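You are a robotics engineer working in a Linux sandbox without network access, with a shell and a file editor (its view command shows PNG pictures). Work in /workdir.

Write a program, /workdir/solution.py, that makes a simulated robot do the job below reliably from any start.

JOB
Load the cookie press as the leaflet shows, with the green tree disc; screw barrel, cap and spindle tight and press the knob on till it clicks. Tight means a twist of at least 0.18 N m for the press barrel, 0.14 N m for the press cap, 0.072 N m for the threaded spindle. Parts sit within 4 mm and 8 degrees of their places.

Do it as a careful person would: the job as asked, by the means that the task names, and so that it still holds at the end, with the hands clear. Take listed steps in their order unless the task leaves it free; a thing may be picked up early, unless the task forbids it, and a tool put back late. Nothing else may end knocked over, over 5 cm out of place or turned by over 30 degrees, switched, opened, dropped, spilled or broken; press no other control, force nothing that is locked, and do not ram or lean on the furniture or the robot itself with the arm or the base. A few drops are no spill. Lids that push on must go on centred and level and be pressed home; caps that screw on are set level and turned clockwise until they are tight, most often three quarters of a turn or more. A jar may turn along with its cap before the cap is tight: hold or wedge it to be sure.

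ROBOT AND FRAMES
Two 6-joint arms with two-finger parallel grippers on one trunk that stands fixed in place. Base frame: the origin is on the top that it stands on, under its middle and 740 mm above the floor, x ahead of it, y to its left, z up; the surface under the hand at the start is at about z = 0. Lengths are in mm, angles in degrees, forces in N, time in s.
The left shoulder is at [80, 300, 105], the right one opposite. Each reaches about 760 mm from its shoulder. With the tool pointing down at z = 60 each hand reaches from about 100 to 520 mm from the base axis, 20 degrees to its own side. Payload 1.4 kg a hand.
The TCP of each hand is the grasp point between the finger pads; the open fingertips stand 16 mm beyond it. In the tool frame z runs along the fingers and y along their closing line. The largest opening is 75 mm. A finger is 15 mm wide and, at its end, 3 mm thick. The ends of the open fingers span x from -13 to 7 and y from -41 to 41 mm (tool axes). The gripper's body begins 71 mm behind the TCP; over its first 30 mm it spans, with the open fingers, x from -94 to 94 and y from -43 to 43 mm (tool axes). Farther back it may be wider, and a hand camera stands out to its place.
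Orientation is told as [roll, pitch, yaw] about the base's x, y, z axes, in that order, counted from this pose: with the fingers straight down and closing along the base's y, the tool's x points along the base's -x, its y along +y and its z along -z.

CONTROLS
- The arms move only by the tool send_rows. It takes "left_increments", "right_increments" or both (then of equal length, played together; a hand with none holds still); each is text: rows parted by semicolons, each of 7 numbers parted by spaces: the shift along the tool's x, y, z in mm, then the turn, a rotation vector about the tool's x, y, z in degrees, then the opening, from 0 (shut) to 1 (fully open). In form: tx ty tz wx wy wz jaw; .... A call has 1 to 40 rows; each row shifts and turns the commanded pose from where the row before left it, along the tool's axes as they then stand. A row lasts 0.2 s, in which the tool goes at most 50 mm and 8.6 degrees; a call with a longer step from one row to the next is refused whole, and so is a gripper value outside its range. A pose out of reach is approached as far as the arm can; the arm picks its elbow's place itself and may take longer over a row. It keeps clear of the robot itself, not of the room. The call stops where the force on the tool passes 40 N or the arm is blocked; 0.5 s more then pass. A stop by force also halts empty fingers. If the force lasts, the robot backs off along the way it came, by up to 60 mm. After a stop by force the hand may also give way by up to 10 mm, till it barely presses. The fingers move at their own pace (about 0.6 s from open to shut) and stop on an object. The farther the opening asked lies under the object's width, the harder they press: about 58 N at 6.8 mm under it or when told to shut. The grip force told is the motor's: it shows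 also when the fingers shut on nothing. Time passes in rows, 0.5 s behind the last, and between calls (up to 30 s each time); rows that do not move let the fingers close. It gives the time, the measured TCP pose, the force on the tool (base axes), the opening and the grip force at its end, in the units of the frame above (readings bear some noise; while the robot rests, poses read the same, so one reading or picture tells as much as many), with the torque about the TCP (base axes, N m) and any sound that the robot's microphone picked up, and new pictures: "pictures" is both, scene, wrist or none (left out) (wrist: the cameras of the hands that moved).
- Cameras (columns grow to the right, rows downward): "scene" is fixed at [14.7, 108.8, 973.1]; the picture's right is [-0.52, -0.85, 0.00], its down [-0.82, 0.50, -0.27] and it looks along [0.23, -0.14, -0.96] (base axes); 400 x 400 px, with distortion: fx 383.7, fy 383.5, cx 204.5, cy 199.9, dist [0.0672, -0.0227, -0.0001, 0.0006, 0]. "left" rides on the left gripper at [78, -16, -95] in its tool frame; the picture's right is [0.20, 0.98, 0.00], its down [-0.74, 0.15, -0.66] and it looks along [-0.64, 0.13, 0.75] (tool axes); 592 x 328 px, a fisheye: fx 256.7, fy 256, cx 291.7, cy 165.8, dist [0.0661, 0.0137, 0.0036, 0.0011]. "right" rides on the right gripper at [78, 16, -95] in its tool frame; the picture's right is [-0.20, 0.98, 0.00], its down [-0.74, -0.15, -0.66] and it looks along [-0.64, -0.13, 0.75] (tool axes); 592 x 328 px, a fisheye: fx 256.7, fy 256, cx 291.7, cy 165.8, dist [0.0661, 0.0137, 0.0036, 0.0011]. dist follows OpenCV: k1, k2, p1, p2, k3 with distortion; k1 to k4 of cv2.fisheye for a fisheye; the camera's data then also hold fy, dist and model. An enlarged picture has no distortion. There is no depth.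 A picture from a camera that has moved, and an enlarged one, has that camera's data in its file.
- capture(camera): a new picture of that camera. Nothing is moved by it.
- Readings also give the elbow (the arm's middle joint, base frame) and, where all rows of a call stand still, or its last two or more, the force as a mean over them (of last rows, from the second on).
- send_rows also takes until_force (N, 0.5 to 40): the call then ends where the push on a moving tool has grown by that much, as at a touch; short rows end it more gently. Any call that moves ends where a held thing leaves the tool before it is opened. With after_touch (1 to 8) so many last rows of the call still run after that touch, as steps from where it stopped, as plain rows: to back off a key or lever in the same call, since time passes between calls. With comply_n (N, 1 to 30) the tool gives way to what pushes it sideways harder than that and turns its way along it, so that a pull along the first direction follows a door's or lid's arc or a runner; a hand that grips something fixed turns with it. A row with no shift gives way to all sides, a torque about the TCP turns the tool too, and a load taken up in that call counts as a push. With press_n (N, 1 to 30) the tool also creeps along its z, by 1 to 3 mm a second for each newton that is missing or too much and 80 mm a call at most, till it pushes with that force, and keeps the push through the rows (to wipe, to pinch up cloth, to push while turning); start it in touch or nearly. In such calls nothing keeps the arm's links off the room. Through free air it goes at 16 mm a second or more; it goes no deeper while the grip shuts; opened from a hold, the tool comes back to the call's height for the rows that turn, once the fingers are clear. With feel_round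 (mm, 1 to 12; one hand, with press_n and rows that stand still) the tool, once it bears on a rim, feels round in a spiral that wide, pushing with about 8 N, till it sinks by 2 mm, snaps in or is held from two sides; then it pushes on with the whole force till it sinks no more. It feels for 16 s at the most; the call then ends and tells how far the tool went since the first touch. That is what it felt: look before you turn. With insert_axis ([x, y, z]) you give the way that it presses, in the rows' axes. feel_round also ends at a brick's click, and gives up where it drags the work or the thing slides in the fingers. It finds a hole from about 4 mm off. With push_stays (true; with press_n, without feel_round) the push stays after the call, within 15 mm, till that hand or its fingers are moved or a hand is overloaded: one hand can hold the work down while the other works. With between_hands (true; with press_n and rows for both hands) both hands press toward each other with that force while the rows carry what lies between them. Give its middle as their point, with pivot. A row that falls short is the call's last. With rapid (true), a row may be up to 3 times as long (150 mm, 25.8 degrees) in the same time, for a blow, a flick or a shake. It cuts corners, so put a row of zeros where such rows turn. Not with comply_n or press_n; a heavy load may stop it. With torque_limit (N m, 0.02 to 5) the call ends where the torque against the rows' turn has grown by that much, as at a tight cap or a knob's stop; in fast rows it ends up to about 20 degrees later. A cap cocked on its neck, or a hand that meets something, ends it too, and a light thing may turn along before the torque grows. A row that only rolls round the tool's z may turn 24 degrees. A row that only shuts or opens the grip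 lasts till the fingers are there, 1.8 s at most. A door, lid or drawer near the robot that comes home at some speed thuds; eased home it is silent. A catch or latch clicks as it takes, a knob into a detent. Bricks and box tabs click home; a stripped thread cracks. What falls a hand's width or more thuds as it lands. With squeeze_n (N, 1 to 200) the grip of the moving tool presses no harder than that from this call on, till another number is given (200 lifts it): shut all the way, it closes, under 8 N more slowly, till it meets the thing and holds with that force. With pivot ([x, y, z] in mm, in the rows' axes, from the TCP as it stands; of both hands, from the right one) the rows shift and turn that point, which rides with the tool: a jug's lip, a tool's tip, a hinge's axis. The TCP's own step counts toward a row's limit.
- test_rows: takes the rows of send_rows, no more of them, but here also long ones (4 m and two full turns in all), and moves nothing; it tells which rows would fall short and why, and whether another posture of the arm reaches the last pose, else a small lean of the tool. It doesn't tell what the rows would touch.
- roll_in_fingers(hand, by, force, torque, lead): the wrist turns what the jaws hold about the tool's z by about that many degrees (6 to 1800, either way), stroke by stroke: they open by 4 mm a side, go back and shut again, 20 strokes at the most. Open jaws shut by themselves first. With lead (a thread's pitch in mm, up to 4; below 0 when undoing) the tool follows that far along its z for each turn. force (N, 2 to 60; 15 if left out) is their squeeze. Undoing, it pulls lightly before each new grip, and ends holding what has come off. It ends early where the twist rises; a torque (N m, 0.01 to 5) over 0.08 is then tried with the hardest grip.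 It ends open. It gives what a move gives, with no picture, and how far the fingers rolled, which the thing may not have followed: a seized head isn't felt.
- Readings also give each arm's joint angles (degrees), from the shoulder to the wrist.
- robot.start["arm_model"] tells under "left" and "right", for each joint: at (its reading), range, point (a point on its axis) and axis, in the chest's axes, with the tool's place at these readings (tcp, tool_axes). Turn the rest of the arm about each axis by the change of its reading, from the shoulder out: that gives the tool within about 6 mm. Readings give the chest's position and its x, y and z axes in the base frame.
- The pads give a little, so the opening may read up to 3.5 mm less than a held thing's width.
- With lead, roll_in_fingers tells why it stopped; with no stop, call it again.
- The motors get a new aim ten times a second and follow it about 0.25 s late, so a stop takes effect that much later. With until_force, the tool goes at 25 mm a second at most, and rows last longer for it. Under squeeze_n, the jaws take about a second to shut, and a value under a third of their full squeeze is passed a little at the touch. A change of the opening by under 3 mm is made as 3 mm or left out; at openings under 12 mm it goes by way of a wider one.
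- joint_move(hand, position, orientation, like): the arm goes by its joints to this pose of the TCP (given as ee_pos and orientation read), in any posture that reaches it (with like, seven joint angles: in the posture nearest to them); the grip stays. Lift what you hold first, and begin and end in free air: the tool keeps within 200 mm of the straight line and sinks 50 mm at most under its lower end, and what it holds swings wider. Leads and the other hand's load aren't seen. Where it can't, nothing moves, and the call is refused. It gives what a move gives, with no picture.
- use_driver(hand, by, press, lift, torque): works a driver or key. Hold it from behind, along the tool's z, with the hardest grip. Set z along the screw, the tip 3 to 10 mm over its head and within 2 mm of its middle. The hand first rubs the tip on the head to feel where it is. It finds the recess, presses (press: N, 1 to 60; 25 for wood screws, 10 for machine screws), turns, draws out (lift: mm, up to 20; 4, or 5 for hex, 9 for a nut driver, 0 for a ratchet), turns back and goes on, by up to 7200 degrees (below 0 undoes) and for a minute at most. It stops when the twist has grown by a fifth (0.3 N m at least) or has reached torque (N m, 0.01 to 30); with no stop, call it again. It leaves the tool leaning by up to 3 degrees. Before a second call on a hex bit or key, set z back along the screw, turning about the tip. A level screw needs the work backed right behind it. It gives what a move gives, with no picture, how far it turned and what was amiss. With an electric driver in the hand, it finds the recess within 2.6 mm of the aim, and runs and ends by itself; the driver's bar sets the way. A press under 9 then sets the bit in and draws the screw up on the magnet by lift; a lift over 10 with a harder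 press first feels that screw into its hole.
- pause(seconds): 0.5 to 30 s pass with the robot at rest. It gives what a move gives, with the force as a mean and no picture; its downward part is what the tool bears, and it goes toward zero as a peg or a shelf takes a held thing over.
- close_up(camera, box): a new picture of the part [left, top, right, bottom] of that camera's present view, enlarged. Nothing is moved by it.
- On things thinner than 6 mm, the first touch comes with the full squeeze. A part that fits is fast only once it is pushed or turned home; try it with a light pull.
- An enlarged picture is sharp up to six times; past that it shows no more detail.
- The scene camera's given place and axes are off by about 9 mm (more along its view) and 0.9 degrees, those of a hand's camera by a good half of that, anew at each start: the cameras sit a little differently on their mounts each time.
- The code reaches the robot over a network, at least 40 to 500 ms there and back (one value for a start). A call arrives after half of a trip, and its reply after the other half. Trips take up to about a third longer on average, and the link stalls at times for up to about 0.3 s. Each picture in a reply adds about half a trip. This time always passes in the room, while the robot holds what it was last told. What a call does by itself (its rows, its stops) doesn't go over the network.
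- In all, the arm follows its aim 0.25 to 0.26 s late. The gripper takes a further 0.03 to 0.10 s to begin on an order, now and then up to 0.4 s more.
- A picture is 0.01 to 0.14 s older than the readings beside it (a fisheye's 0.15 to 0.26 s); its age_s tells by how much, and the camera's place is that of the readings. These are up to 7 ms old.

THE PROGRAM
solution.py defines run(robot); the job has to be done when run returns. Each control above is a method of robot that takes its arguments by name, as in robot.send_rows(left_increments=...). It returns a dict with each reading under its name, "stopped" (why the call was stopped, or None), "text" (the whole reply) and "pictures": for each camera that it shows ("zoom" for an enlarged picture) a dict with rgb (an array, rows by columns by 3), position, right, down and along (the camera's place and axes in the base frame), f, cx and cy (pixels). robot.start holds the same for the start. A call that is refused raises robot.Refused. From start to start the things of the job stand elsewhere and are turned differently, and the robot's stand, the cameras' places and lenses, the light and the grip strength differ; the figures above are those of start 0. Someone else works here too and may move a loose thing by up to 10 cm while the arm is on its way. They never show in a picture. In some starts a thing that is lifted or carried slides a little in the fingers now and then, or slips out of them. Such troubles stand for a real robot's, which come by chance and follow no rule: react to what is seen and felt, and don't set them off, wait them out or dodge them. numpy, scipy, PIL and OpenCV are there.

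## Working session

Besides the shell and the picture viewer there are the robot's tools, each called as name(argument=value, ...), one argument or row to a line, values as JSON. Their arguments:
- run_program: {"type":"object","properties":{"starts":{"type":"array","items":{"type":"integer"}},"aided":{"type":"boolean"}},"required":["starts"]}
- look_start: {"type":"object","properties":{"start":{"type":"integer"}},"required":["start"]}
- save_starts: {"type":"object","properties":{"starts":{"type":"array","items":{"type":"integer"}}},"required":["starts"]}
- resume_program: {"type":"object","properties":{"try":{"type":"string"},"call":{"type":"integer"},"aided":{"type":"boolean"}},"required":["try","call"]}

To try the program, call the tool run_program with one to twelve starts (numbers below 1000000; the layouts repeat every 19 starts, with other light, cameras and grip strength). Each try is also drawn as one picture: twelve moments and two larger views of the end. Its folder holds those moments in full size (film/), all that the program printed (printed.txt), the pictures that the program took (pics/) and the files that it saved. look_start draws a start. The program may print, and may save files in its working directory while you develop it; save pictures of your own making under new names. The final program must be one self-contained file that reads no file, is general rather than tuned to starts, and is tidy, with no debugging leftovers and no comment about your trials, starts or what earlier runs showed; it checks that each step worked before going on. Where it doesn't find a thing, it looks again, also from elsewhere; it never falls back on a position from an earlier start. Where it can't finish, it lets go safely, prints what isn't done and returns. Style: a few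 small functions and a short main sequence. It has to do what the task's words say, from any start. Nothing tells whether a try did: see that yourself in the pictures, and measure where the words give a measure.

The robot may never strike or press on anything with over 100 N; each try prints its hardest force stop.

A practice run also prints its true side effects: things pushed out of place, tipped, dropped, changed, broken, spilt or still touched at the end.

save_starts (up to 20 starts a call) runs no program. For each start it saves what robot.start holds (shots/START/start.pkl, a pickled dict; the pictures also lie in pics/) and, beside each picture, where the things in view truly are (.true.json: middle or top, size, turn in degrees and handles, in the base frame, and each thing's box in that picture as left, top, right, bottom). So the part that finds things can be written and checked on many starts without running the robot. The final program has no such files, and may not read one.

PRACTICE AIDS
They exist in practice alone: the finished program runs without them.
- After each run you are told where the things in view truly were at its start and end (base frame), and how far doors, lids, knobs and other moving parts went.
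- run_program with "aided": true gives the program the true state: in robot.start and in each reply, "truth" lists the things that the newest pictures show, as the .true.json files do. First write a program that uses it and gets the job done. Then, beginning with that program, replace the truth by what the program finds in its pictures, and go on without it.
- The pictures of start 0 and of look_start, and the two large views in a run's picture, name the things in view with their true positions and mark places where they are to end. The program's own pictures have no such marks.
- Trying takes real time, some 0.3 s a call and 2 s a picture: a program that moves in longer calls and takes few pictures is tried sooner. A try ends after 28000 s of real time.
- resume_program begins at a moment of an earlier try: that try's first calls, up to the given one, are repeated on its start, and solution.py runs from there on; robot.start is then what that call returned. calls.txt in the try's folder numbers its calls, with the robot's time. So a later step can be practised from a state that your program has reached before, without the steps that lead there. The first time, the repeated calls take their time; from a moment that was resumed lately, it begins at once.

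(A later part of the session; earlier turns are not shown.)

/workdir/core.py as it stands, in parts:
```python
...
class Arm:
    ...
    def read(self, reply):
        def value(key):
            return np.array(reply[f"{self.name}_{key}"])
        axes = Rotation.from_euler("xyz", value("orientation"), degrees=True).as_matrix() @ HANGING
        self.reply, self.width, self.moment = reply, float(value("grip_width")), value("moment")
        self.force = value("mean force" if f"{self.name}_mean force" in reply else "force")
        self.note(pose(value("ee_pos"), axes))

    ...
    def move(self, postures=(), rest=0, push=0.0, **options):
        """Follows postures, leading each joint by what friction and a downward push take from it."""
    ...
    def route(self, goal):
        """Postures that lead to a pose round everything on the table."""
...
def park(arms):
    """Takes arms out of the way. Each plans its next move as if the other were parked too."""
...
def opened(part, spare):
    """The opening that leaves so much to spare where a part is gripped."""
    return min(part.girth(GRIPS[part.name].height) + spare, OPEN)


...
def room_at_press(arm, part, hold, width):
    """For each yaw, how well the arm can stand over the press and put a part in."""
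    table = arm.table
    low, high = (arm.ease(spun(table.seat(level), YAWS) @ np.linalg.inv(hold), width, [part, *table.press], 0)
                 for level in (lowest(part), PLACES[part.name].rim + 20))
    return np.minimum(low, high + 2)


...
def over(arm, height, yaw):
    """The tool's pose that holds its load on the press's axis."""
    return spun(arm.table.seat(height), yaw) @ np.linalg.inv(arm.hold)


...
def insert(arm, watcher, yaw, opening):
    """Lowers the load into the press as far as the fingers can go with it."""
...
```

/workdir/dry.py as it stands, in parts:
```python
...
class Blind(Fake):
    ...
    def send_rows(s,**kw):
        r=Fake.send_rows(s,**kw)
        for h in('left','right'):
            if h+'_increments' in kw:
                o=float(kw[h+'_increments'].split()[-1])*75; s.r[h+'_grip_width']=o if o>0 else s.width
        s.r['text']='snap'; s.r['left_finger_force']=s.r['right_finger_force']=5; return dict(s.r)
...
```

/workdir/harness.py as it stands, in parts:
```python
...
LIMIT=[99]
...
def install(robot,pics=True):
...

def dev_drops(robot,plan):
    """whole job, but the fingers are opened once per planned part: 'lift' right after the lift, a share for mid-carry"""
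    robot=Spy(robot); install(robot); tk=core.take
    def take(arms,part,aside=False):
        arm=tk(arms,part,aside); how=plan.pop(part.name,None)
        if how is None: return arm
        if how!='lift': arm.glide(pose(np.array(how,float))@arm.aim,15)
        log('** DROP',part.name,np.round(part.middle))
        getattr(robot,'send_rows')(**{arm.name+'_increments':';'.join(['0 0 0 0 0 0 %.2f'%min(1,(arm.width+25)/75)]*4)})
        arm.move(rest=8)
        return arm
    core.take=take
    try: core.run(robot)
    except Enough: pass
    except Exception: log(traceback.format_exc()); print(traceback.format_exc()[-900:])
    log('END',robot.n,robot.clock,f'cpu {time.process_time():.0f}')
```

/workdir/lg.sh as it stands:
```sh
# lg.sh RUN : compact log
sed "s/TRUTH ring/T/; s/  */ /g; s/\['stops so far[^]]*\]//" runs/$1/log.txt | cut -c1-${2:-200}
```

```bash
cd /workdir; grep -H "MOVED" runs/045_start8[123]/log.txt | cut -c6-120; sh lg.sh 045_start82 190 | sed -n '/^>> put_in 303/,/^>> put_in 3[1-9]/p' | cut -c1-420| grep -v "n26\|<< find" | (head -12; echo ...; tail -22); sh lg.sh 045_start81 600 | grep "<< chart\|stance"; sh lg.sh 045_start83 600 | grep "<< chart\|stance\|<< take"
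```

```text
045_start81/log.txt:** MOVED barrel 92 [312.0, 374.0, 66.0] [314.0, 374.0, 35.0] 90
045_start81/log.txt:** MOVED piston 288 [190.0, -100.0, 19.0] [189.0, -101.0, 69.0] 0
045_start81/log.txt:** MOVED knob 650 [288.0, -147.0, 19.0] [287.0, -147.0, 69.0] 0
045_start82/log.txt:** MOVED barrel 39 [303.0, 141.0, 32.0] [316.0, 185.0, 32.0] 90
045_start82/log.txt:** MOVED cap 350 [365.0, -89.0, 18.0] [365.0, -89.0, 68.0] 11
045_start82/log.txt:** MOVED knob 702 [271.0, -219.0, 19.0] [269.0, -219.0, 68.0] 0
045_start83/log.txt:** MOVED barrel 98 [388.0, 241.0, 68.0] [389.0, 242.0, 36.0] 91
045_start83/log.txt:** MOVED barrel 104 [392.0, 242.0, 27.0] [421.0, 235.0, 24.0] 90
045_start83/log.txt:** MOVED cap 405 [306.0, -178.0, 21.0] [238.0, -205.0, 21.0] 0
045_start83/log.txt:** MOVED knob 796 [254.0, -272.0, 19.0] [255.0, -272.0, 68.0] 0
>> put_in 303 cap right
 #304 932.8 r n13 [331.9, -79.8, 161.3] [-0.9, -19.0, 21.8] F [0.1, -0.4, -1.3] [-0.01, 0.01, 0.0] w 0.0 40.8 stopped in row 5 (right hand): the held thing left the tool; the commanded pose 
!! cap: the cap is not where it should be
>> withdraw 304 left
>> withdraw 304 right
 #305 934.6 r n6 [331.9, -79.8, 161.3] [-0.9, -19.0, 21.8] F [0.28, 0.21, -0.09] [-0.03, 0.0, -0.01] w 0.0 41.0 
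 #306 936.4 r n4 [331.9, -79.8, 161.3] [-0.9, -19.0, 21.8] F [0.0, 0.14, 0.09] [-0.03, -0.03, 0.0] w 12.1 0.0 
 #307 938.2 r n6 [323.2, -82.4, 189.5] [-0.9, -19.2, 21.7] F [0.86, -0.16, -3.01] [0.11, 0.0, 0.04] w 12.1 0.0 
>> search 307 cap
 #308 943.2 r n19 [194.4, -448.1, 278.9] [-2.8, -34.8, -46.3] F [1.03, -1.36, 3.09] [-0.08, -0.08, -0.04] w 74.9 0.0 
 #309 946.3 l n12 [313.6, 321.8, 160.8] [-2.1, 1.9, 12.2] F [-5.0, -0.72, -3.25] [0.03, -0.05, -0.03] w 74.9 0.1 
 #312 957.4 l n22 [220.6, 319.7, 161.1] [11.3, -6.6, -97.0] F [0.91, 1.46, 2.72] [0.02, 0.05, 0.06] w 74.9 0.0 
...
<< chart disc [178. 206. 27.] t2 cross disc [176. 145. 27.] t2 star disc [179. 268. 25.] t1 knob [ 272. -151. 21.] t2 cap [273. -69. 23.] t2 ring [200. 21. 14.] t0 dough [249. 203. 49.] t1 barrel [316. 183. 32.] t91 piston [ 176. -102. 14.] t178 spindle [ 274. -204. 63.] t1
<< stance left score 16.0 pitch 12 aside False
<< stance right score 3.8 pitch -65 aside False
<< stance left score 14.0 pitch -85 aside True
<< stance left score 15.5 pitch 63 aside False
<< stance left score 15.5 pitch 63 aside False
<< stance left score 14.5 pitch -55 aside False
<< stance left score 14.0 pitch -65 aside False
<< stance left score 14.5 pitch -55 aside False
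<< stance left score 14.0 pitch -65 aside False
<< stance left score 15.5 pitch 63 aside False
<< stance left score 14.0 pitch -65 aside False
<< stance left score 15.5 pitch 28 aside False
<< stance none score 0 pitch - aside False
<< chart ring [189. 13. 15.] t0 disc [189. 13. 15.] t0 barrel [189. 13. 69.] t0 dough [189. 13. 56.] t0 cross disc [176. 145. 27.] t2 star disc [179. 268. 25.] t1 knob [ 272. -151. 21.] t2 cap [273. -69. 23.] t2 piston [ 176. -100. 20.] t1 spindle [ 274. -204. 63.] t1
<< stance right score 16.0 pitch 12 aside False
<< stance right score 16.0 pitch 12 aside False
<< stance right score 16.0 pitch 30 aside False
<< stance right score 16.0 pitch 28 aside False
<< chart disc [229. 102. 25.] t1 cross disc [229. 40. 25.] t2 star disc [229. 164. 25.] t1 knob [ 252. -273. 19.] t2 cap [ 305. -180. 21.] t1 ring [229. -94. 12.] t0 dough [329. 147. 48.] t0 barrel [382. 38. 31.] t98 piston [ 210. -183. 20.] t1 spindle [ 338. -302. 61.] t2
<< stance left score 16.0 pitch 12 aside False
<< take left w 46.0 | T [229. 100. 73.] t0 y-89
<< stance none score 0 pitch - aside False
<< stance left score 15.5 pitch 100 aside True
<< take left w 46.0 | T [380. 42. 79.] t99 y94
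<< stance left score 10.4 pitch -65 aside False
<< stance none score 0 pitch - aside False
<< stance none score 0 pitch - aside False
<< stance none score 0 pitch - aside False
<< stance none score 0 pitch - aside False
<< stance left score 13.0 pitch 70 aside False
<< stance left score 15.5 pitch 63 aside False
<< stance left score 15.5 pitch 63 aside False
<< chart ring [228. -96. 14.] t0 disc [228. -96. 14.] t0 cross disc [229. 40. 25.] t2 star disc [229. 164. 25.] t1 knob [ 252. -273. 19.] t2 cap [ 305. -180. 21.] t1 dough [329. 147. 48.] t0 barrel [426. 238. 23.] t90 piston [ 210. -183. 20.] t1 spindle [ 338. -302. 61.] t2
<< stance left score 15.5 pitch 63 aside False
<< stance left score 15.5 pitch 63 aside False
<< take left w 46.5 | T [423. 240. 72.] t90 y-10
<< stance left score 15.5 pitch 28 aside False
<< take left w 33.2 | T [326. 148. 129.] t0 y-89
<< stance right score 15.0 pitch 28 aside False
<< take right w 16.8 | T [ 211. -180. 72.] t0 y-70
<< stance right score 16.0 pitch 12 aside False
<< chart ring [ 215. -105. 16.] t0 disc [ 215. -105. 16.] t0 barrel [ 215. -105. 69.] t0 dough [ 215. -105. 56.] t0 piston [ 215. -105. 107.] t0 cross disc [229. 40. 25.] t2 star disc [229. 164. 25.] t1 knob [ 252. -273. 19.] t2 cap [ 236. -206. 21.] t2 spindle [ 338. -302. 61.] t2
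<< stance right score 15.2 pitch 12 aside False
<< take right w 54.8 | T [ 238. -206. 70.] t0 y-34
<< stance right score 15.8 pitch 30 aside False
<< take right w 20.5 | T [ 340. -299. 110.] t0 y-90
<< stance right score 14.4 pitch 35 aside False
<< take right w 42.5 | T [ 255. -272. 69.] t0 y19
```

```bash
cd /workdir; for f in $(grep -l "left the tool" runs/0[2-4][0-5]*/log.txt runs/02[6-9]*/log.txt | sort -u); do awk -v f=${f:5:12} '/^>> (assemble|put_in|lay_aside)/{ph=$2" "$4} /^<< (watcher|take|look)/{ph2=$2} /left the tool/ && !/squeeze_n/{s=$0; sub(/.*stopped in/,"stopped in",s); print f, ph, ph2, $1,$3,$4,$5,$6,$7, substr(s,1,20)}' $f; done | awk '!s[$1 $3]++' | head -30; cat src/f_find.py
```

```text
024_start9/l put_in knob  #716 l n9 [99.0, -80.1, 278.6] stopped in row 6 (le
025_start1/l put_in cap take #505 r n4 [235.2, -173.0, 125.1] stopped in row 1 (ri
027_start6/l assemble BARREL look #95 l n9 [295.4, 130.9, 75.9] stopped in row 6 (le
028_start27/ assemble BARREL look #78 l n9 [341.9, 109.6, 84.0] stopped in row 8 (le
029_start45/ put_in barrel take #92 l n22 [291.1, -57.1, 134.2] stopped in row 15 (l
029_start45/ assemble CAP look #381 r n9 [306.7, -182.2, 77.8] stopped in row 8 (ri
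033_start48/ assemble SPINDLE look #422 r n9 [340.1, -302.9, 154.8] stopped in row 9 (ri
035_start66/ assemble DOUGH look !! the left arm was stopped stopped in row 4 (le
035_start68/ assemble DOUGH look !! the left arm was stopped stopped in row 5 (le
044_start71/ put_in barrel take #95 r n32 [207.2, 119.8, 99.1] stopped in row 9 (ri
044_start71/ assemble CAP look #345 l n9 [292.7, -86.3, 71.7] stopped in row 6 (le
045_start82/ put_in cap take #304 r n13 [331.9, -79.8, 161.3] stopped in row 5 (ri
# ---------------------------------------------------------------- finding things

# Colours against the table's wood: the mean and the spread of brightness and two hues.
LOOKS = {
    "green": [(-0.4, -1.15, 0.2), (0.3, 0.25, 0.12)],
    "yellow": [(0, -0.5, 0.8), (0.3, 0.15, 0.22)],
    "red": [(-0.5, 1.25, -0.18), (0.3, 0.28, 0.1)],
    "orange": [(-0.8, 0.42, 0.3), (0.35, 0.13, 0.16)],
    "cream": [(0, -0.105, 0.15), (0.3, 0.03, 0.09)],
    "grey": [(-0.3, 0.01, -0.16), (0.45, 0.035, 0.09)],
}
WOOD, PAPER = (0.25, 0.025, 0.06), (0.15, 0.025, 0.05)       # the spreads of the two backgrounds
COLOURS = {"disc": "green", "cross disc": "yellow", "star disc": "red", "knob": "red", "cap": "orange",
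           "ring": "orange", "dough": "cream", "barrel": "grey", "piston": "grey", "spindle": "grey"}
SPARES = ("cross disc", "star disc")
VOXEL, CORNER, GRID = 4, np.array([80, -480, 2]), (120, 240, 32)
VOXELS = (np.moveaxis(np.indices(GRID), 0, -1) * VOXEL + CORNER).astype(np.float32)
RESTS = [UP, -UP] + [turn(yaw * UP) @ turn(tilt * Y) @ UP for tilt, step in ((45, 45), (90, 15))
                     for yaw in range(0, 360, step)]


def backgrounds(view, table):
    """The pixels that look toward the table's top, and those that look toward the leaflet."""
    rays = view.rays(np.indices(view.rgb.shape[1::-1]).T) @ view.frame[:3, :3].T
    ground = view.eye + rays * (view.eye[2] / np.maximum(-rays[..., 2:], 1e-3))
    frame, half = table.leaflet
    eye, along = carry(np.linalg.inv(frame), view.eye), rays @ frame[:3, :3]
    face = eye + along * ((-half[0] - eye[0]) / np.maximum(along[..., :1], 1e-3))
    paper = np.all(np.abs(face[..., 1:]) < half[1:] + [10, 5], -1) & (carry(frame, face)[..., 2] > 0)
    top = np.all((ground[..., :2] > [20, -600]) & (ground[..., :2] < [600, 600]), -1) & ~paper
    return top & ~view.fingers, paper & ~view.fingers


def colour_shares(view, top, paper):
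    """For each pixel, how likely it has each of the looks."""
    tones = cv2.GaussianBlur(view.tones, (0, 0), 0.8) - np.median(view.tones[top], axis=0)
    tones[..., 1] -= 0.65 * tones[..., 2]

    def odds(mean, spread):
        return np.exp(-np.sum(((tones - mean) / spread) ** 2, -1) / 2) / np.prod(spread)
    rivals = 3 + 3 * odds(0, WOOD)
    if paper.any():
        rivals += 30 * paper * odds(np.median(tones[paper], axis=0), PAPER)
    looks = np.stack([odds(*look) for look in LOOKS.values()], -1)
    return (looks / (looks + rivals[..., None])).astype(np.float32)


def colour_votes(views, table):
    """For each look, in what share of the views each voxel over the table shows it."""
    votes, count = np.zeros((*GRID, len(LOOKS)), np.float32), np.full(GRID, 2, np.float32)
    for view in views:
        (top, paper), pixels = backgrounds(view, table), view.project(VOXELS)
        if top.sum() < 3000:
            continue
        seen = view.inside(pixels)
        columns, rows = np.moveaxis(np.where(seen[..., None], pixels + 0.5, 0).astype(int), -1, 0)
        seen &= (top | paper)[rows, columns]
        votes[seen] += colour_shares(view, top, paper)[rows[seen], columns[seen]]
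        count += seen
    return dict(zip(LOOKS, np.moveaxis(votes / count[..., None], -1, 0)))


def peaks(score, count=6):
    """The best cells of a map of the table, as their scores and places."""
    for _ in range(count):
        cell = np.array(np.unravel_index(score.argmax(), score.shape))
        yield score.max(), np.append(CORNER[:2] + cell * VOXEL, 0)
        score[tuple(slice(max(k - 8, 0), k + 9) for k in cell)] = -1


def coloured_places(part, votes):
    """Likely ways for a part to rest on the table: with its colour within it, and none of it around."""
    part.frame = pose(-part.height / 2 * UP)
    cloud = np.random.default_rng(0).uniform(-1, 1, (30000, 3)) * (np.array([part.radius] * 2 + [part.height / 2]) + 12)
    gap = part.gap(cloud)
    inner, outer = cloud[gap < 0][:150], cloud[(gap > 5) & (gap < 12)][:150]
    layers = np.pad(np.moveaxis(votes, 2, 0), ((0, 0), (20, 20), (20, 20)))

    def mean(points):
        cells = np.rint((points - CORNER * UP) / VOXEL).astype(int) + [20, 20, 0]
        cells = cells[(cells[:, 2] >= 0) & (cells[:, 2] < GRID[2])]
        return sum(layers[z, x:x + GRID[0], y:y + GRID[1]] for x, y, z in cells) / len(cells)

    for axis, floor in itertools.product(RESTS, (4, POST) if part.height < 5 else (6,)):
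        frame = standing((0, 0, 0), axis)
        frame = lifted(frame, floor - carry(frame, inner)[:, 2].min())
        for score, place in peaks(mean(carry(frame, inner)) - mean(carry(frame, outer))):
            yield score * (1.5 if axis[2] == 1 else 1), pose(place) @ frame @ part.frame


def lying_places(part, views, shares):
    """Likely places of a lying tube, which mirrors the table: each edge votes for the axis it would outline.

    The share of its colour along that axis weighs the votes.
    """
    votes, levels = np.zeros((2, 2, 24, *GRID[:2])), (part.radius, part.radius + BOARD)
    for view in views:
        gx, gy = (slope[..., 0] for slope in view.slopes(1.0))
        edge = cv2.Canny((1000 * gx).astype(np.int16), (1000 * gy).astype(np.int16), 50, 100, L2gradient=True) > 0
        edge &= ~view.fingers
        pixels = np.argwhere(edge)[:, ::-1]
        rays, beside = (view.rays(p) @ view.frame[:3, :3].T for p in (pixels, pixels + unit(np.c_[gy[edge], -gx[edge]])))
        normals = unit(np.cross(rays, beside))
        yaws = np.degrees(np.arctan2(normals[:, 0], -normals[:, 1])) % 180
        normals *= np.sign(np.sum(normals * np.cross(turn(yaws[:, None] * UP) @ X, rays), -1))[:, None]
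        for k, side in np.ndindex(2, 2):
            start = view.eye + (2 * side - 1) * part.radius * normals
            far = (start[:, 2] - levels[k]) / np.maximum(-rays[:, 2], 1e-3)
            cells = ((start + rays * far[:, None] - CORNER)[:, :2] / VOXEL + 0.5)
            votes[k, side] += np.histogramdd(np.c_[yaws / 7.5, cells], [np.arange(n + 1) for n in votes.shape[2:]])[0]
    votes = ndimage.gaussian_filter1d(np.sqrt(votes), 0.6, 2, mode="wrap")
    cells = np.moveaxis(np.indices((33, 33)) - 16, 0, -1) * VOXEL
    for k, j in np.ndindex(2, 24):
        axis = turn(7.5 * (j + 0.5) * UP) @ X
        off = cells @ np.cross(UP, axis)[:2]
        line = (np.abs(cells @ axis[:2]) < part.height / 2) * (np.exp(-off ** 2 / 12) - 0.35 * np.exp(-off ** 2 / 100))
        for score, place in peaks(np.minimum(*(cv2.filter2D(side, -1, line) for side in votes[k, :, j]))):
            part.frame = standing(place + levels[k] * UP - part.height / 2 * axis, axis)
            share = ndimage.map_coordinates(shares, ((part.spine - CORNER) / VOXEL).T, order=0).mean()
            yield score * (0.05 + share), part.frame


def best_views(part, views, count=8):
    def worth(view):
        return view.clear(view.project(outline([part]))).mean() / norm(view.eye - part.middle)
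    return sorted(views, key=worth)[-count:]


def likely_places(table, part, views, votes, but):
    """Scores and frames of the places where a part may be, and how far off these may be."""
    votes = votes[COLOURS[part.name]].copy()
    points = VOXELS[votes > 0.05]
    off_fixtures = np.min([fixture.gap(points) for fixture in table.fixtures[:4]], 0)
    votes[votes > 0.05] *= (table.gap(points, but) > 2) & (off_fixtures > 25)
    if part.name in SPARES:
        votes *= norm(VOXELS - table.stands[0].middle) < 120
    if part.name == "barrel":
        return lying_places(part, views, votes), (2.5, 2.5, 10)
    if part in table.press:
        return ((score, pose([*at[:2, 3], table.top])) for score, at in coloured_places(part, votes)), (5, 5, 0.5)
    return coloured_places(part, votes), (5, 5, 3)


def find(table, part, views, votes, expected):
    """Stands a part where it best fits the views, and tells how well it does. An expected place counts double."""
    but = table.stands + table.press * (part in table.press)
    places, shift = likely_places(table, part, views, votes, but)
    places = [(score * (1 + sum(norm(carry(frame, part.height / 2 * UP) - spot) < 15 for spot in expected)), frame)
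              for score, frame in places]
    tried, options = [], [(0, -1, part.frame)]
    for score, part.frame in sorted(places, key=lambda place: -place[0]):
        if len(tried) == 10 or (max(option[0] for option in options) > 0.14 and score < 0.6 * options[1][1]):
            break
        if table.gap(part.spine, but).min() > 6 and not any(
                norm(middle - part.middle) < 25 and abs(axis @ part.axis) > 0.8 for middle, axis in tried):
            tried.append((part.middle, part.axis))
            near = best_views(part, views)
            fit([part], near, shift, (3, 3, 0), part.centre, rounds=(1, 0.5))
            fit([part], near, np.minimum(shift, 2), (8, 8, 0), part.centre, rounds=(1, 0.5, 0.25))
            options.append((match([part], near, [], 6) * (table.gap(part.spine, but).min() > 3), score, part.frame))
    merit, _, part.frame = max(options, key=lambda option: option[0] * option[1])
    return merit


def find_leaflet(views):
    """The box round the leaflet, from the features that lie in its leaning plane."""
    points = []
    for i, j, a, b in matched_rays(views):
        a, b, base = a @ views[i].frame[:3, :3].T, b @ views[j].frame[:3, :3].T, views[j].eye - views[i].eye
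        square = np.cross(a, b)
        good = (np.abs(unit(square) @ base) < 2) & (norm(square) > 0.15)
        points.append((views[i].eye + a * (np.sum(np.cross(base, b) * square, -1) / norm(square) ** 2)[:, None])[good])
    points = np.concatenate(points)
    points = points[np.all((points > [250, -500, 15]) & (points < [750, 500, 300]), -1)]
    trios = points[np.random.default_rng(0).integers(len(points), size=(500, 3))]
    normals = unit(np.cross(trios[:, 1] - trios[:, 0], trios[:, 2] - trios[:, 0]))
    near = np.abs(points @ normals.T - np.sum(normals * trios[:, 0], -1)) < 5
    points = points[near[:, (near.sum(0) * (np.abs(normals[:, 0]) > 0.5)).argmax()]]
    normal = np.linalg.svd(points - points.mean(0), full_matrices=False)[2][2]
    back = normal * np.sign(normal[0])
    side = unit(np.cross(UP, back))
    frame = pose(points.mean(0), np.column_stack([back, side, np.cross(back, side)]))
    ends = np.percentile((points - points.mean(0)) @ side, [0.5, 99.5])
    half = np.array([40, np.ptp(ends) / 2 + 25, 160])
    return frame @ pose([half[0] - 2, ends.mean(), half[2] - 10 - frame[2, 3] / frame[2, 2]]), half
```

```bash
cd /workdir; python - <<'EOF'
s=open('harness.py').read(); s=s[:s.index('def dev_drops')]
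s+='''def dev_drops(robot,plan):
    """whole job, but the fingers are opened once per planned part: 0 right after the lift, else a share of the way to the press"""
    robot=Spy(robot); install(robot); pi=core.put_in
    def put_in(arm):
        part=arm.load; how=plan.pop(part.name,None)
        if how is not None:
            if how:
                room=room_at_press(arm,part,arm.hold,opened(part,12)); park([arm.other]); way=arm.route(over(arm,PLACES[part.name].rim+22,YAWS[np.argmax(room)]))
                arm.move(way[:max(1,int(how*len(way)))])
            log('** DROP',part.name,np.round(part.middle))
            robot.send_rows(**{arm.name+'_increments':';'.join(['0 0 0 0 0 0 %.2f'%min(1,(arm.width+25)/75)]*6)})
            arm.move(rest=8)
        return pi(arm)
    core.put_in=put_in
    try: core.run(robot)
    except Enough: pass
    except Exception: log(traceback.format_exc()); print(traceback.format_exc()[-900:])
    log('END',robot.n,robot.clock,f'cpu {time.process_time():.0f}')
'''
open('harness.py','w').write(s)
EOF
cat > solution.py <<'EOF'
import sys; sys.path.insert(0,'/workdir')
from harness import *
LIMIT[0]=9
PLANS={87:dict(barrel=0.8,piston=0.5,spindle=0,knob=0.8),88:dict(barrel=0.5,cap=0.7,spindle=0.5,knob=0.5),
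       89:dict(disc=0.5,cap=0.35,spindle=0.8,knob=0),94:dict(dough=0,spindle=0.3,knob=0.3)}
def run(robot): dev_drops(robot,PLANS[int(os.getcwd().split('start')[-1])])
EOF
```

```text
(no output)
```

run_program(
  starts=[87,88,89,94],
  aided=true,
)

```text
start 87: the program ran to its end; ended at 2868 s after 923 calls; force stops 0; side effects: none; picture: runs/051_start87/film.png
truly, at the start (base frame, mm): press nose ring middle [231.0, 2.0, 11.0], turned -69.0 degrees; tree disc middle [235.0, 160.0, 23.0], turned -90.0 degrees; chilled dough log middle [346.0, 193.0, 47.0], turned 10.0 degrees; piston middle [268.0, -185.0, 19.0], turned 37.0 degrees; press barrel middle [398.0, 26.0, 24.0], turned -23.0 degrees; press cap middle [362.0, -121.0, 21.0], turned -22.0 degrees; threaded spindle middle [340.0, -250.0, 62.0], turned -90.0 degrees; press knob middle [240.0, -250.0, 18.0], turned -90.0 degrees; parts board middle [290.0, -200.0, 18.0], turned -90.0 degrees; star disc middle [235.0, 222.0, 23.0], turned -90.0 degrees; disc board middle [290.0, 160.0, 11.0], turned -90.0 degrees; leaflet middle [545.0, -93.0, 133.0], turned -85.0 degrees; cross disc middle [235.0, 98.0, 23.0], turned -90.0 degrees
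truly, at the end (base frame, mm): press nose ring middle [220.0, -1.0, 11.0], turned -180.0 degrees; press barrel middle [220.0, -1.0, 65.0], turned 124.0 degrees; press cap middle [220.0, -1.0, 119.0], turned 130.0 degrees; threaded spindle middle [220.0, -1.0, 166.0], turned -7.0 degrees; press knob middle [220.0, -1.0, 218.0], turned -158.0 degrees; star disc middle [235.0, 222.0, 23.0], turned -90.0 degrees; parts board middle [290.0, -200.0, 18.0], turned -90.0 degrees; disc board middle [290.0, 160.0, 11.0], turned -90.0 degrees; cross disc middle [235.0, 98.0, 23.0], turned -90.0 degrees
barrel: the barrel is not where it should be
The barrel is tight: it took 0.25 N m.
piston: the piston is not where it should be
The cap is tight: it took 0.26 N m.
spindle: the spindle is not where it should be
The spindle is tight: it took 0.14 N m.
knob: the knob is not where it should be
The press is loaded, tight and has its knob on.

start 88: the program ran to its end; ended at 2340 s after 790 calls; force stops 0; side effects: none; picture: runs/051_start88/film.png
truly, at the start (base frame, mm): press nose ring middle [220.0, -37.0, 11.0], turned -99.0 degrees; tree disc middle [192.0, 183.0, 23.0], turned -95.0 degrees; chilled dough log middle [338.0, 182.0, 47.0], turned 96.0 degrees; piston middle [194.0, -131.0, 19.0], turned -23.0 degrees; press barrel middle [272.0, 100.0, 32.0], turned 79.0 degrees; press cap middle [341.0, -96.0, 17.0], turned -101.0 degrees; threaded spindle middle [290.0, -250.0, 62.0], turned -90.0 degrees; press knob middle [228.0, -238.0, 18.0], turned -87.0 degrees; parts board middle [240.0, -200.0, 18.0], turned -90.0 degrees; disc board middle [247.0, 178.0, 11.0], turned -95.0 degrees; star disc middle [197.0, 245.0, 23.0],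 turned -95.0 degrees; cross disc middle [186.0, 121.0, 23.0], turned -95.0 degrees; leaflet middle [488.0, -16.0, 133.0], turned -90.0 degrees; chip cookie middle [807.0, -150.0, 119.0], turned -83.0 degrees
truly, at the end (base frame, mm): press nose ring middle [223.0, -43.0, 11.0], turned 175.0 degrees; press barrel middle [223.0, -43.0, 65.0], turned -24.0 degrees; press cap middle [223.0, -43.0, 119.0], turned 119.0 degrees; threaded spindle middle [240.0, -86.0, 9.0], turned -88.0 degrees; press knob middle [228.0, -238.0, 18.0], turned -87.0 degrees; star disc middle [198.0, 245.0, 23.0], turned -95.0 degrees; parts board middle [240.0, -200.0, 18.0], turned -90.0 degrees; disc board middle [247.0, 178.0, 11.0], turned -95.0 degrees; cross disc middle [143.0, 164.0, 7.0], turned -67.0 degrees
barrel: the barrel is not where it should be
The barrel is tight: it took 0.23 N m.
cap: the cap is not where it should be
The cap is tight: it took 0.24 N m.
spindle: the spindle is not where it should be
spindle: the spindle is not where it should be
spindle: the spindle is not where it should be
spindle: the spindle is not where it should be
spindle: the spindle is not where it should be
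spindle: the spindle is not where it should be
spindle: the spindle leaves no room to grip it as it lies

start 89: the program ran to its end; ended at 2325 s after 720 calls; force stops 0; side effects: none; picture: runs/051_start89/film.png
truly, at the start (base frame, mm): press nose ring middle [264.0, -28.0, 11.0], turned -115.0 degrees; tree disc middle [215.0, 135.0, 23.0], turned -79.0 degrees; chilled dough log middle [305.0, 197.0, 47.0], turned -79.0 degrees; piston middle [394.0, -219.0, 17.0], turned 165.0 degrees; press barrel middle [342.0, 114.0, 32.0], turned 93.0 degrees; press cap middle [354.0, -104.0, 21.0], turned -103.0 degrees; threaded spindle middle [340.0, -250.0, 62.0], turned -90.0 degrees; press knob middle [187.0, -227.0, 16.0], turned -104.0 degrees; parts board middle [290.0, -200.0, 18.0], turned -90.0 degrees; disc board middle [269.0, 145.0, 11.0], turned -79.0 degrees; star disc middle [204.0, 195.0, 23.0], turned -79.0 degrees; cross disc middle [226.0, 74.0, 23.0], turned -79.0 degrees; leaflet middle [540.0, -7.0, 133.0], turned -86.0 degrees
truly, at the end (base frame, mm): press nose ring middle [264.0, -36.0, 11.0], turned -175.0 degrees; piston middle [264.0, -36.0, 103.0], turned -157.0 degrees; press barrel middle [264.0, -36.0, 65.0], turned -21.0 degrees; press cap middle [263.0, -23.0, 125.0], turned 70.0 degrees; threaded spindle middle [340.0, -250.0, 62.0], turned -90.0 degrees; press knob middle [187.0, -227.0, 16.0], turned -104.0 degrees; parts board middle [290.0, -200.0, 18.0], turned -90.0 degrees; cross disc middle [237.0, 26.0, 7.0], turned -65.0 degrees; disc board middle [269.0, 145.0, 11.0], turned -79.0 degrees; leaflet middle [540.0, -7.0, 133.0], turned -86.0 degrees; star disc middle [204.0, 195.0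, 23.0], turned -79.0 degrees
disc: the disc is not where it should be
disc: the disc is not where it should be
The barrel is tight: it took 0.26 N m.
cap: the cap is not where it should be
cap: the cap is not where it should be
cap: the cap doesn't go in
cap: the cap has swung in the fingers
cap: the cap is not where it should be
cap: the cap is not where it should be
cap: the cap is not where it should be

start 94: the program ran to its end; ended at 1194 s after 424 calls; force stops 0; side effects: press dough is still touched; picture: runs/051_start94/film.png
truly, at the start (base frame, mm): press nose ring middle [200.0, -79.0, 11.0], turned -67.0 degrees; tree disc middle [184.0, 101.0, 23.0], turned -87.0 degrees; chilled dough log middle [315.0, 141.0, 47.0], turned -4.0 degrees; piston middle [162.0, -238.0, 19.0], turned -19.0 degrees; press barrel middle [305.0, -1.0, 30.0], turned -160.0 degrees; press cap middle [300.0, -187.0, 21.0], turned -166.0 degrees; threaded spindle middle [290.0, -300.0, 62.0], turned -90.0 degrees; press knob middle [190.0, -300.0, 18.0], turned -90.0 degrees; parts board middle [240.0, -250.0, 18.0], turned -90.0 degrees; star disc middle [181.0, 163.0, 23.0], turned -87.0 degrees; disc board middle [239.0, 103.0, 11.0], turned -87.0 degrees; leaflet middle [489.0, -8.0, 133.0], turned -86.0 degrees; cross disc middle [187.0, 39.0, 23.0], turned -87.0 degrees
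truly, at the end (base frame, mm): press nose ring middle [200.0, -85.0, 11.0], turned -96.0 degrees; chilled dough log middle [208.0, -72.0, 174.0], turned -96.0 degrees; piston middle [162.0, -238.0, 19.0], turned -19.0 degrees; press barrel middle [200.0, -85.0, 65.0], turned 94.0 degrees; press cap middle [300.0, -187.0, 21.0], turned -166.0 degrees; threaded spindle middle [290.0, -300.0, 62.0], turned -90.0 degrees; press knob middle [190.0, -300.0, 18.0], turned -90.0 degrees; cross disc middle [187.0, 39.0, 23.0], turned -87.0 degrees; parts board middle [240.0, -250.0, 18.0], turned -90.0 degrees; disc board middle [239.0, 103.0, 11.0], turned -87.0 degrees; star disc middle [181.0, 163.0, 23.0], turned -87.0 degrees; leaflet middle [489.0, -8.0, 133.0], turned -86.0 degrees
The barrel is tight: it took 0.29 N m.
dough: the dough is not where it should be
dough: the dough is not where it should be
dough: the dough is not where it should be
dough: the dough is not where it should be
dough: the dough is not where it should be
dough: the right arm was stopped (out of reach)
dough: the right arm can't reach there
dough: the right arm can't reach there
while clearing the right hand: the right arm can't reach there
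```

```bash
cd /workdir; cat > lg2.sh <<'EOF'
# lg2.sh RUN PATTERN_FROM [PATTERN_TO] : very compact log
sh lg.sh $1 900 | sed -n "/$2/,/${3:-^END}/p" | grep -v "^ #\|^<< astray\|vantages\|^>> withdraw\|align \|FAILED" | awk '/^<< find /{printf "%s %s; ",$3,$NF; next} /^<< chart/{s=$0; gsub(/(ring|disc|barrel|dough|piston) \[[^]]*\] t0 /,"",s); print substr(s,1,260); next} {print substr($0,1,170)}'
EOF
sh lg2.sh 051_start88 "DROP spindle" | head -60
```

```text
** DROP spindle [ 284. -147. 166.]
!! spindle: the spindle is not where it should be
>> search 559 spindle
cross 0.12; star 0.19; knob 0.19; spindle 0.12; << chart cap [224. -46. 124.] t0 cross disc [188. 120. 23.] t1 star disc [201. 243. 23.] t1 knob [ 227. -242. 19.] t1 spindle [293. -95. 10.] t90
<< stance left score 0.7 pitch -55 aside False
<< stance right score 9.4 pitch 80 aside True
 fit f603_194_spindle find_near [0.34, 0.33] at [ 278.2 -148. 14. ] moved [-2.1 -0.7 2.9] tilt 91.3 by 1.4 | T [292. -91. 13.] t92 y7
** MOVED spindle 609 [289.0, -90.0, 12.0] [292.0, -89.0, 61.0] 92
 fit f610_195_spindle measure_load [0.45, 0.45] at [ 280.5 -147.7 63.3] moved [-1.6 -0.3 -0.6] tilt 92.0 by 1.5 | T [292. -89. 61.] t92 y12
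<< take right w 20.8 | T [292. -89. 61.] t92 y12
>> lay_aside 610 spindle
<< stance right score 10.5 pitch 65 aside False
<< stance right score 7.8 pitch 65 aside False
<< stance right score 2.1 pitch 65 aside False
<< stance none score 0 pitch - aside False
<< stance right score 3.3 pitch 65 aside False
<< stance left score 3.8 pitch -65 aside False
<< stance right score 10.6 pitch 65 aside False
** MOVED spindle 611 [292.0, -89.0, 61.0] [261.0, -459.0, 55.0] 89
** MOVED spindle 612 [261.0, -459.0, 55.0] [261.0, -459.0, 21.0] 89
<< stance right score 10.7 pitch 65 aside False
 fit f623_196_spindle find_near [0.31, 0.18] at [ 224.5 -509.8 7.1] moved [ 1.2 -1. 1.5] tilt 85.7 by 4.4 | T [ 263. -462. 9.] t86 y-52
** MOVED spindle 629 [263.0, -462.0, 9.0] [264.0, -463.0, 57.0] 86
 fit f630_197_spindle measure_load [0.38, 0.38] at [ 226.2 -510.8 54.9] moved [ 0.2 0.1 -1.5] tilt 86.4 by 0.8 | T [ 264. -463. 57.] t86 y-52
<< take right w 20.5 | T [ 264. -463. 57.] t86 y-52
>> put_in 630 spindle right
<< watcher left dist 247 slant 66 ease 26 side 52
 fit f635_199_spindle measure_load [0.38, 0.38] at [226. -47. 157.1] moved [ 0. -0.2 -0.1] tilt 0.5 by 0.2 | T [ -1. 0. 209.] t2 y-52
 fit f636_202_spindle measure_load [0.39, 0.4] at [226. -46.9 157.2] moved [0.1 0.2 0. ] tilt 0.6 by 0.2 | T [ -1. 0. 209.] t2 y-52
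<< look (True, True) est [ 2.5 -2.6 150.3] drift [0.3 1. 5.3] | T [ -1. 0. 209.] t2 y-52
 fit f642_206_spindle measure_load [0.4, 0.4] at [223.4 -43.8 143. ] moved [ 0. -0.1 -0. ] tilt 0.2 by 0.1 | T [ -3. 2. 195.] t1 y-52
<< look (True, True) est [ 0.3 0.6 135.6] drift [-0.3 0.8 5.8] | T [ -3. 2. 195.] t1 y-52
 fit f645_210_spindle measure_load [0.43, 0.43] at [222.7 -42.6 134.3] moved [-0.1 0.1 0. ] tilt 0.4 by 0.4 | T [ -3. 3. 186.] t1 y-52
<< look (True, True) est [ 0. 1.5 126.7] drift [-0.3 1. 5.7] | T [ -3. 3. 186.] t1 y-52
<< stroke 102 deg [0.07 0.08 0.09 0.07] base 0.08 | T [223. -43. 11.] t0 y179 | T [ -6. 4. 186.] t0 y-154
 fit f657_212_ring find_press [0.39, 0.39] at [219.6 -45.9 2. ] moved [-3. -1.6 -2.7] tilt 1.0 by 1.0 | T [222. -44. 11.] t0 y177
!! spindle: the spindle is not where it should be
 fit f660_220_ring find_press [0.4, 0.4] at [219.6 -45.8 2. ] moved [-1.7 -1.4 -2.3] tilt 0.7 by 0.7 | T [222. -44. 11.] t0 y177
!! spindle: the spindle is not where it should be
 fit f663_228_ring find_press [0.39, 0.39] at [219.8 -46.4 2. ] moved [-0.6 -1.8 -1.9] tilt 0.7 by 0.7 | T [222. -44. 11.] t0 y177
!! spindle: the spindle is not where it should be
>> search 664 spindle
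cross 0.14; star 0.26; knob 0.24; spindle 0.10; << chart cap [221. -45. 121.] t0 cross disc [145. 163. 10.] t12 star disc [201. 243. 23.] t1 knob [ 227. -242. 19.] t1 spindle [ 92. 225. 55.] t6
<< stance right score 13.5 pitch 65 aside False
!! spindle: the spindle is not where it should be
>> search 705 spindle
cross 0.11; star 0.22; knob 0.22; spindle 0.10; << chart cap [221. -45. 121.] t0 cross disc [145. 163. 10.] t12 star disc [201. 243. 23.] t1 knob [ 227. -242. 19.] t1 spindle [ 87. -221. 59.] t3
<< stance left score 14.0 pitch 55 aside False
!! spindle: the spindle is not where it should be
>> search 751 spindle
cross 0.13; star 0.19; knob 0.18; spindle 0.10; << chart cap [221. -45. 121.] t0 cross disc [145. 163. 10.] t12 star disc [201. 243. 23.] t1 knob [ 227. -242. 19.] t1 spindle [ 114. -352. 59.] t9
<< stance none score 0 pitch - aside False
!! spindle: the spindle leaves no room to grip it as it lies
END 790 2339.6 cpu 443
```

```bash
cd /workdir; sh lg2.sh 051_start94 "assemble .* DOUGH" | head -70;  sh lg.sh 051_start94 200 | grep -A2 "squeeze_n': 1}"
```

```text
>> assemble 160 DOUGH cpu 89
<< stance left score 15.5 pitch 28 aside False
 fit f165_045_dough find_near [0.52, 0.52] at [304.8 149.7 8.4] moved [0.3 0.1 0.4] tilt 1.1 by 0.5 | T [315. 141. 47.] t0 y-4
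 fit f173_046_dough measure_load [0.55, 0.55] at [304.1 150.5 88.3] moved [0.5 0.7 0.5] tilt 1.1 by 0.1 | T [313. 142. 127.] t0 y-5
<< take left w 33.4 | T [313. 142. 127.] t0 y-5
** DROP dough [305. 151. 128.]
!! dough: the dough is not where it should be
>> search 178 dough
cross 0.14; star 0.16; knob 0.15; cap 0.21; dough 0.28; piston 0.14; spindle 0.16; << chart cross disc [180. 43. 25.] t2 star disc [170. 168. 24.] t2 knob [ 193. -295. 21.] t1 cap [ 300. -180. 22.] t1 dough [302. 150. 48.] t1 piston [ 164. -234. 23.] t2 spindle [ 293. -291. 62.] t4
<< stance left score 15.5 pitch 28 aside False
 fit f216_047_dough find_near [0.36, 0.46] at [281.6 145.4 19.5] moved [-18. -4.1 11.3] tilt 4.2 by 3.6 | T [313. 142. 47.] t0 y-5
<< stance left score 15.5 pitch 28 aside False
 fit f218_048_dough find_near [0.45, 0.45] at [278.3 143.8 21.9] moved [-2.6 -1.3 2.4] tilt 5.2 by 1.0 | T [313. 142. 47.] t0 y-5
!! dough: the dough is not where it should be
>> search 226 dough
cross 0.17; star 0.15; knob 0.17; cap 0.26; dough 0.29; piston 0.21; spindle 0.17; << chart cross disc [180. 43. 25.] t2 star disc [170. 168. 24.] t2 knob [ 193. -295. 21.] t1 cap [ 300. -180. 22.] t1 dough [306. 146. 48.] t1 piston [ 164. -234. 23.] t2 spindle [ 293. -291. 62.] t4
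<< stance left score 15.5 pitch 28 aside False
 fit f266_049_dough find_near [0.35, 0.45] at [287.2 146. 18.2] moved [-16.5 0.9 9.6] tilt 4.0 by 3.5 | T [317. 138. 47.] t0 y-5
<< stance left score 15.5 pitch 28 aside False
 fit f268_050_dough find_near [0.44, 0.43] at [286.2 147. 20.1] moved [-0.6 1.1 1.9] tilt 4.5 by 0.5 | T [317. 138. 47.] t0 y-5
!! dough: the dough is not where it should be
>> search 276 dough
cross 0.14; star 0.13; knob 0.17; cap 0.26; dough 0.29; piston 0.19; spindle 0.16; << chart cross disc [180. 43. 25.] t2 star disc [170. 168. 24.] t2 knob [ 193. -295. 21.] t1 cap [ 300. -180. 22.] t1 dough [315. 143. 48.] t1 piston [ 164. -234. 23.] t2 spindle [ 293. -291. 62.] t4
<< stance left score 15.5 pitch 28 aside False
 fit f314_051_dough find_near [0.38, 0.45] at [301.4 145.1 15.8] moved [-11.9 2.8 7.7] tilt 2.3 by 2.0 | T [325. 135. 47.] t0 y-27
<< stance left score 15.5 pitch 28 aside False
 fit f316_052_dough find_near [0.46, 0.48] at [306.6 142.1 17.3] moved [ 2.4 -3.5 1.5] tilt 2.0 by 4.2 | T [325. 135. 47.] t0 y-27
 fit f323_053_dough measure_load [0.49, 0.58] at [310.8 146.3 89.7] moved [ 8. 3.8 -8.2] tilt 2.2 by 3.9 | T [321. 139. 128.] t2 y-28
<< take left w 35.2 | T [321. 139. 128.] t2 y-28
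>> put_in 323 dough left
!! dough: the dough is not where it should be
>> search 327 dough
cross 0.15; star 0.14; knob 0.18; cap 0.23; dough 0.23; piston 0.20; spindle 0.16; << chart cross disc [180. 43. 25.] t2 star disc [170. 168. 24.] t2 knob [ 193. -295. 21.] t1 cap [ 300. -180. 22.] t1 dough [237. 125. 29.] t90 piston [ 164. -234. 23.] t2 spindle [ 293. -291. 62.] t4
<< stance right score 13.0 pitch -115 aside False
<< stance right score 13.0 pitch -115 aside False
!! dough: the dough is not where it should be
>> search 366 dough
cross 0.17; star 0.15; knob 0.17; cap 0.26; dough 0.23; piston 0.19; spindle 0.16; << chart cross disc [180. 43. 25.] t2 star disc [170. 168. 24.] t2 knob [ 193. -295. 21.] t1 cap [ 300. -180. 22.] t1 dough [236. 126. 29.] t91 piston [ 164. -234. 23.] t2 spindle [ 293. -291. 62.] t4
<< stance right score 13.0 pitch -115 aside False
<< stance right score 13.0 pitch -115 aside False
 fit f405_061_dough find_near [0.28, 0.28] at [274. 110.2 32.3] moved [1.5 0.6 3.3] tilt 90.3 by 0.7 | T [246. 118. 27.] t90 y-117
 fit f410_064_dough measure_load [0.18, 0.42] at [231.3 148.5 52.4] moved [ 9.9 3.3 -18.4] tilt 41.6 by 31.1 | T [261. 122. 77.] t140 y-167
<< take right w 33.6 | T [261. 122. 77.] t140 y-167
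>> put_in 410 dough right
<< watcher left dist 294 slant 73 ease 26 side 13
 fit f413_065_ring find_press [0.25, 0.26] at [195. -80.3 3.1] moved [-2.8 -0.1 0.6] tilt 1.2 by 1.2 | T [200. -85. 11.] t0 y-96
 fit f413_066_dough measure_load [0.52, 0.52] at [202. -74.7 140.6] moved [ 2. 3.4 -0.6] tilt 5.1 by 5.5 | T [ 2. 2. 178.] t175 y-96
 fit f414_069_dough measure_load [0.46, 0.46] at [202. -74.8 140.6] moved [-0. -0. 0.] tilt 5.1 by 0.0 | T [ 2. 2. 178.] t175 y-96
<< look (True, True) est [ 5.2 4.7 137.3] drift [-1.1 -0.3 -3.1] | T [ 2. 2. 178.] t175 y-96
!! dough: the right arm was stopped (out of reach)
>> put_in 420 dough right
!! dough: the right arm can't reach there
>> put_in 422 dough right
!! dough: the right arm can't reach there
!! while clearing the right hand: the right arm can't reach there
END 424 1193.8 cpu 216
 #169 475.2 l n7 {'squeeze_n': 1} [306.4, 130.3, 89.1] [-4.6, -27.0, 18.3] F [-1.81, 1.16, 1.67] [0.0, 0.08, 0.03] w 37.3 1.3 
 #170 476.6 l n3 [306.7, 130.5, 89.2] [-4.6, -27.0, 18.3] F [-2.42, 2.04, -0.43] [0.01, 0.02, 0.09] w 53.4 0.1 
 #171 479.7 l n7 [306.8, 130.5, 89.3] [-4.5, -27.0, 18.0] F [-2.61, 2.36, -0.35] [-0.05, -0.05, 0.07] w 33.4 3.3 
--
 #223 624.2 l n7 {'squeeze_n': 1} [285.5, 127.4, 103.3] [-5.7, -24.0, 5.7] F [-1.59, 0.84, 1.12] [-0.02, -0.01, 0.03] w 0.0 36.0 
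!! dough: the dough is not where it should be
>> withdraw 223 left
--
 #273 764.1 l n7 {'squeeze_n': 1} [293.6, 132.6, 103.6] [-5.3, -26.6, -11.8] F [-0.02, -0.22, 0.33] [-0.01, 0.0, 0.0] w 0.0 29.7 
!! dough: the dough is not where it should be
>> withdraw 273 left
--
 #321 894.2 l n7 {'squeeze_n': 1} [304.6, 121.7, 96.9] [-6.3, -29.5, 24.9] F [1.28, -2.18, 2.02] [0.03, 0.02, 0.08] w 35.2 1.0 
 #322 897.4 l n13 [303.3, 123.2, 177.8] [-6.1, -29.3, 24.6] F [-3.08, 3.79, -4.66] [0.0, -0.07, 0.08] w 35.2 1.3 
 fit f323_053_dough measure_load [0.49, 0.58] at [310.8 146.3 89.7] moved [ 8. 3.8 -8.2] tilt 2.2 by 3.9 | T [321. 139. 128.] t2 y-28
--
 #408 1148.2 r n7 {'squeeze_n': 1} [278.2, 102.0, 38.0] [18.6, 23.1, -18.0] F [-3.19, -3.69, 0.8] [0.03, -0.03, 0.01] w 33.6 2.4 
 #409 1151.2 r n12 [277.6, 100.7, 117.0] [18.4, 22.8, -18.1] F [1.43, 0.31, -4.24] [0.09, -0.04, 0.11] w 33.6 2.5 
 fit f410_062_dough measure_load FAILED [0.2, 0.22] at [201.2 140.4 110.2] moved [0. 0. 0.] tilt 89.4 by 0.0 | T [261. 122. 77.] t140 y-167
```

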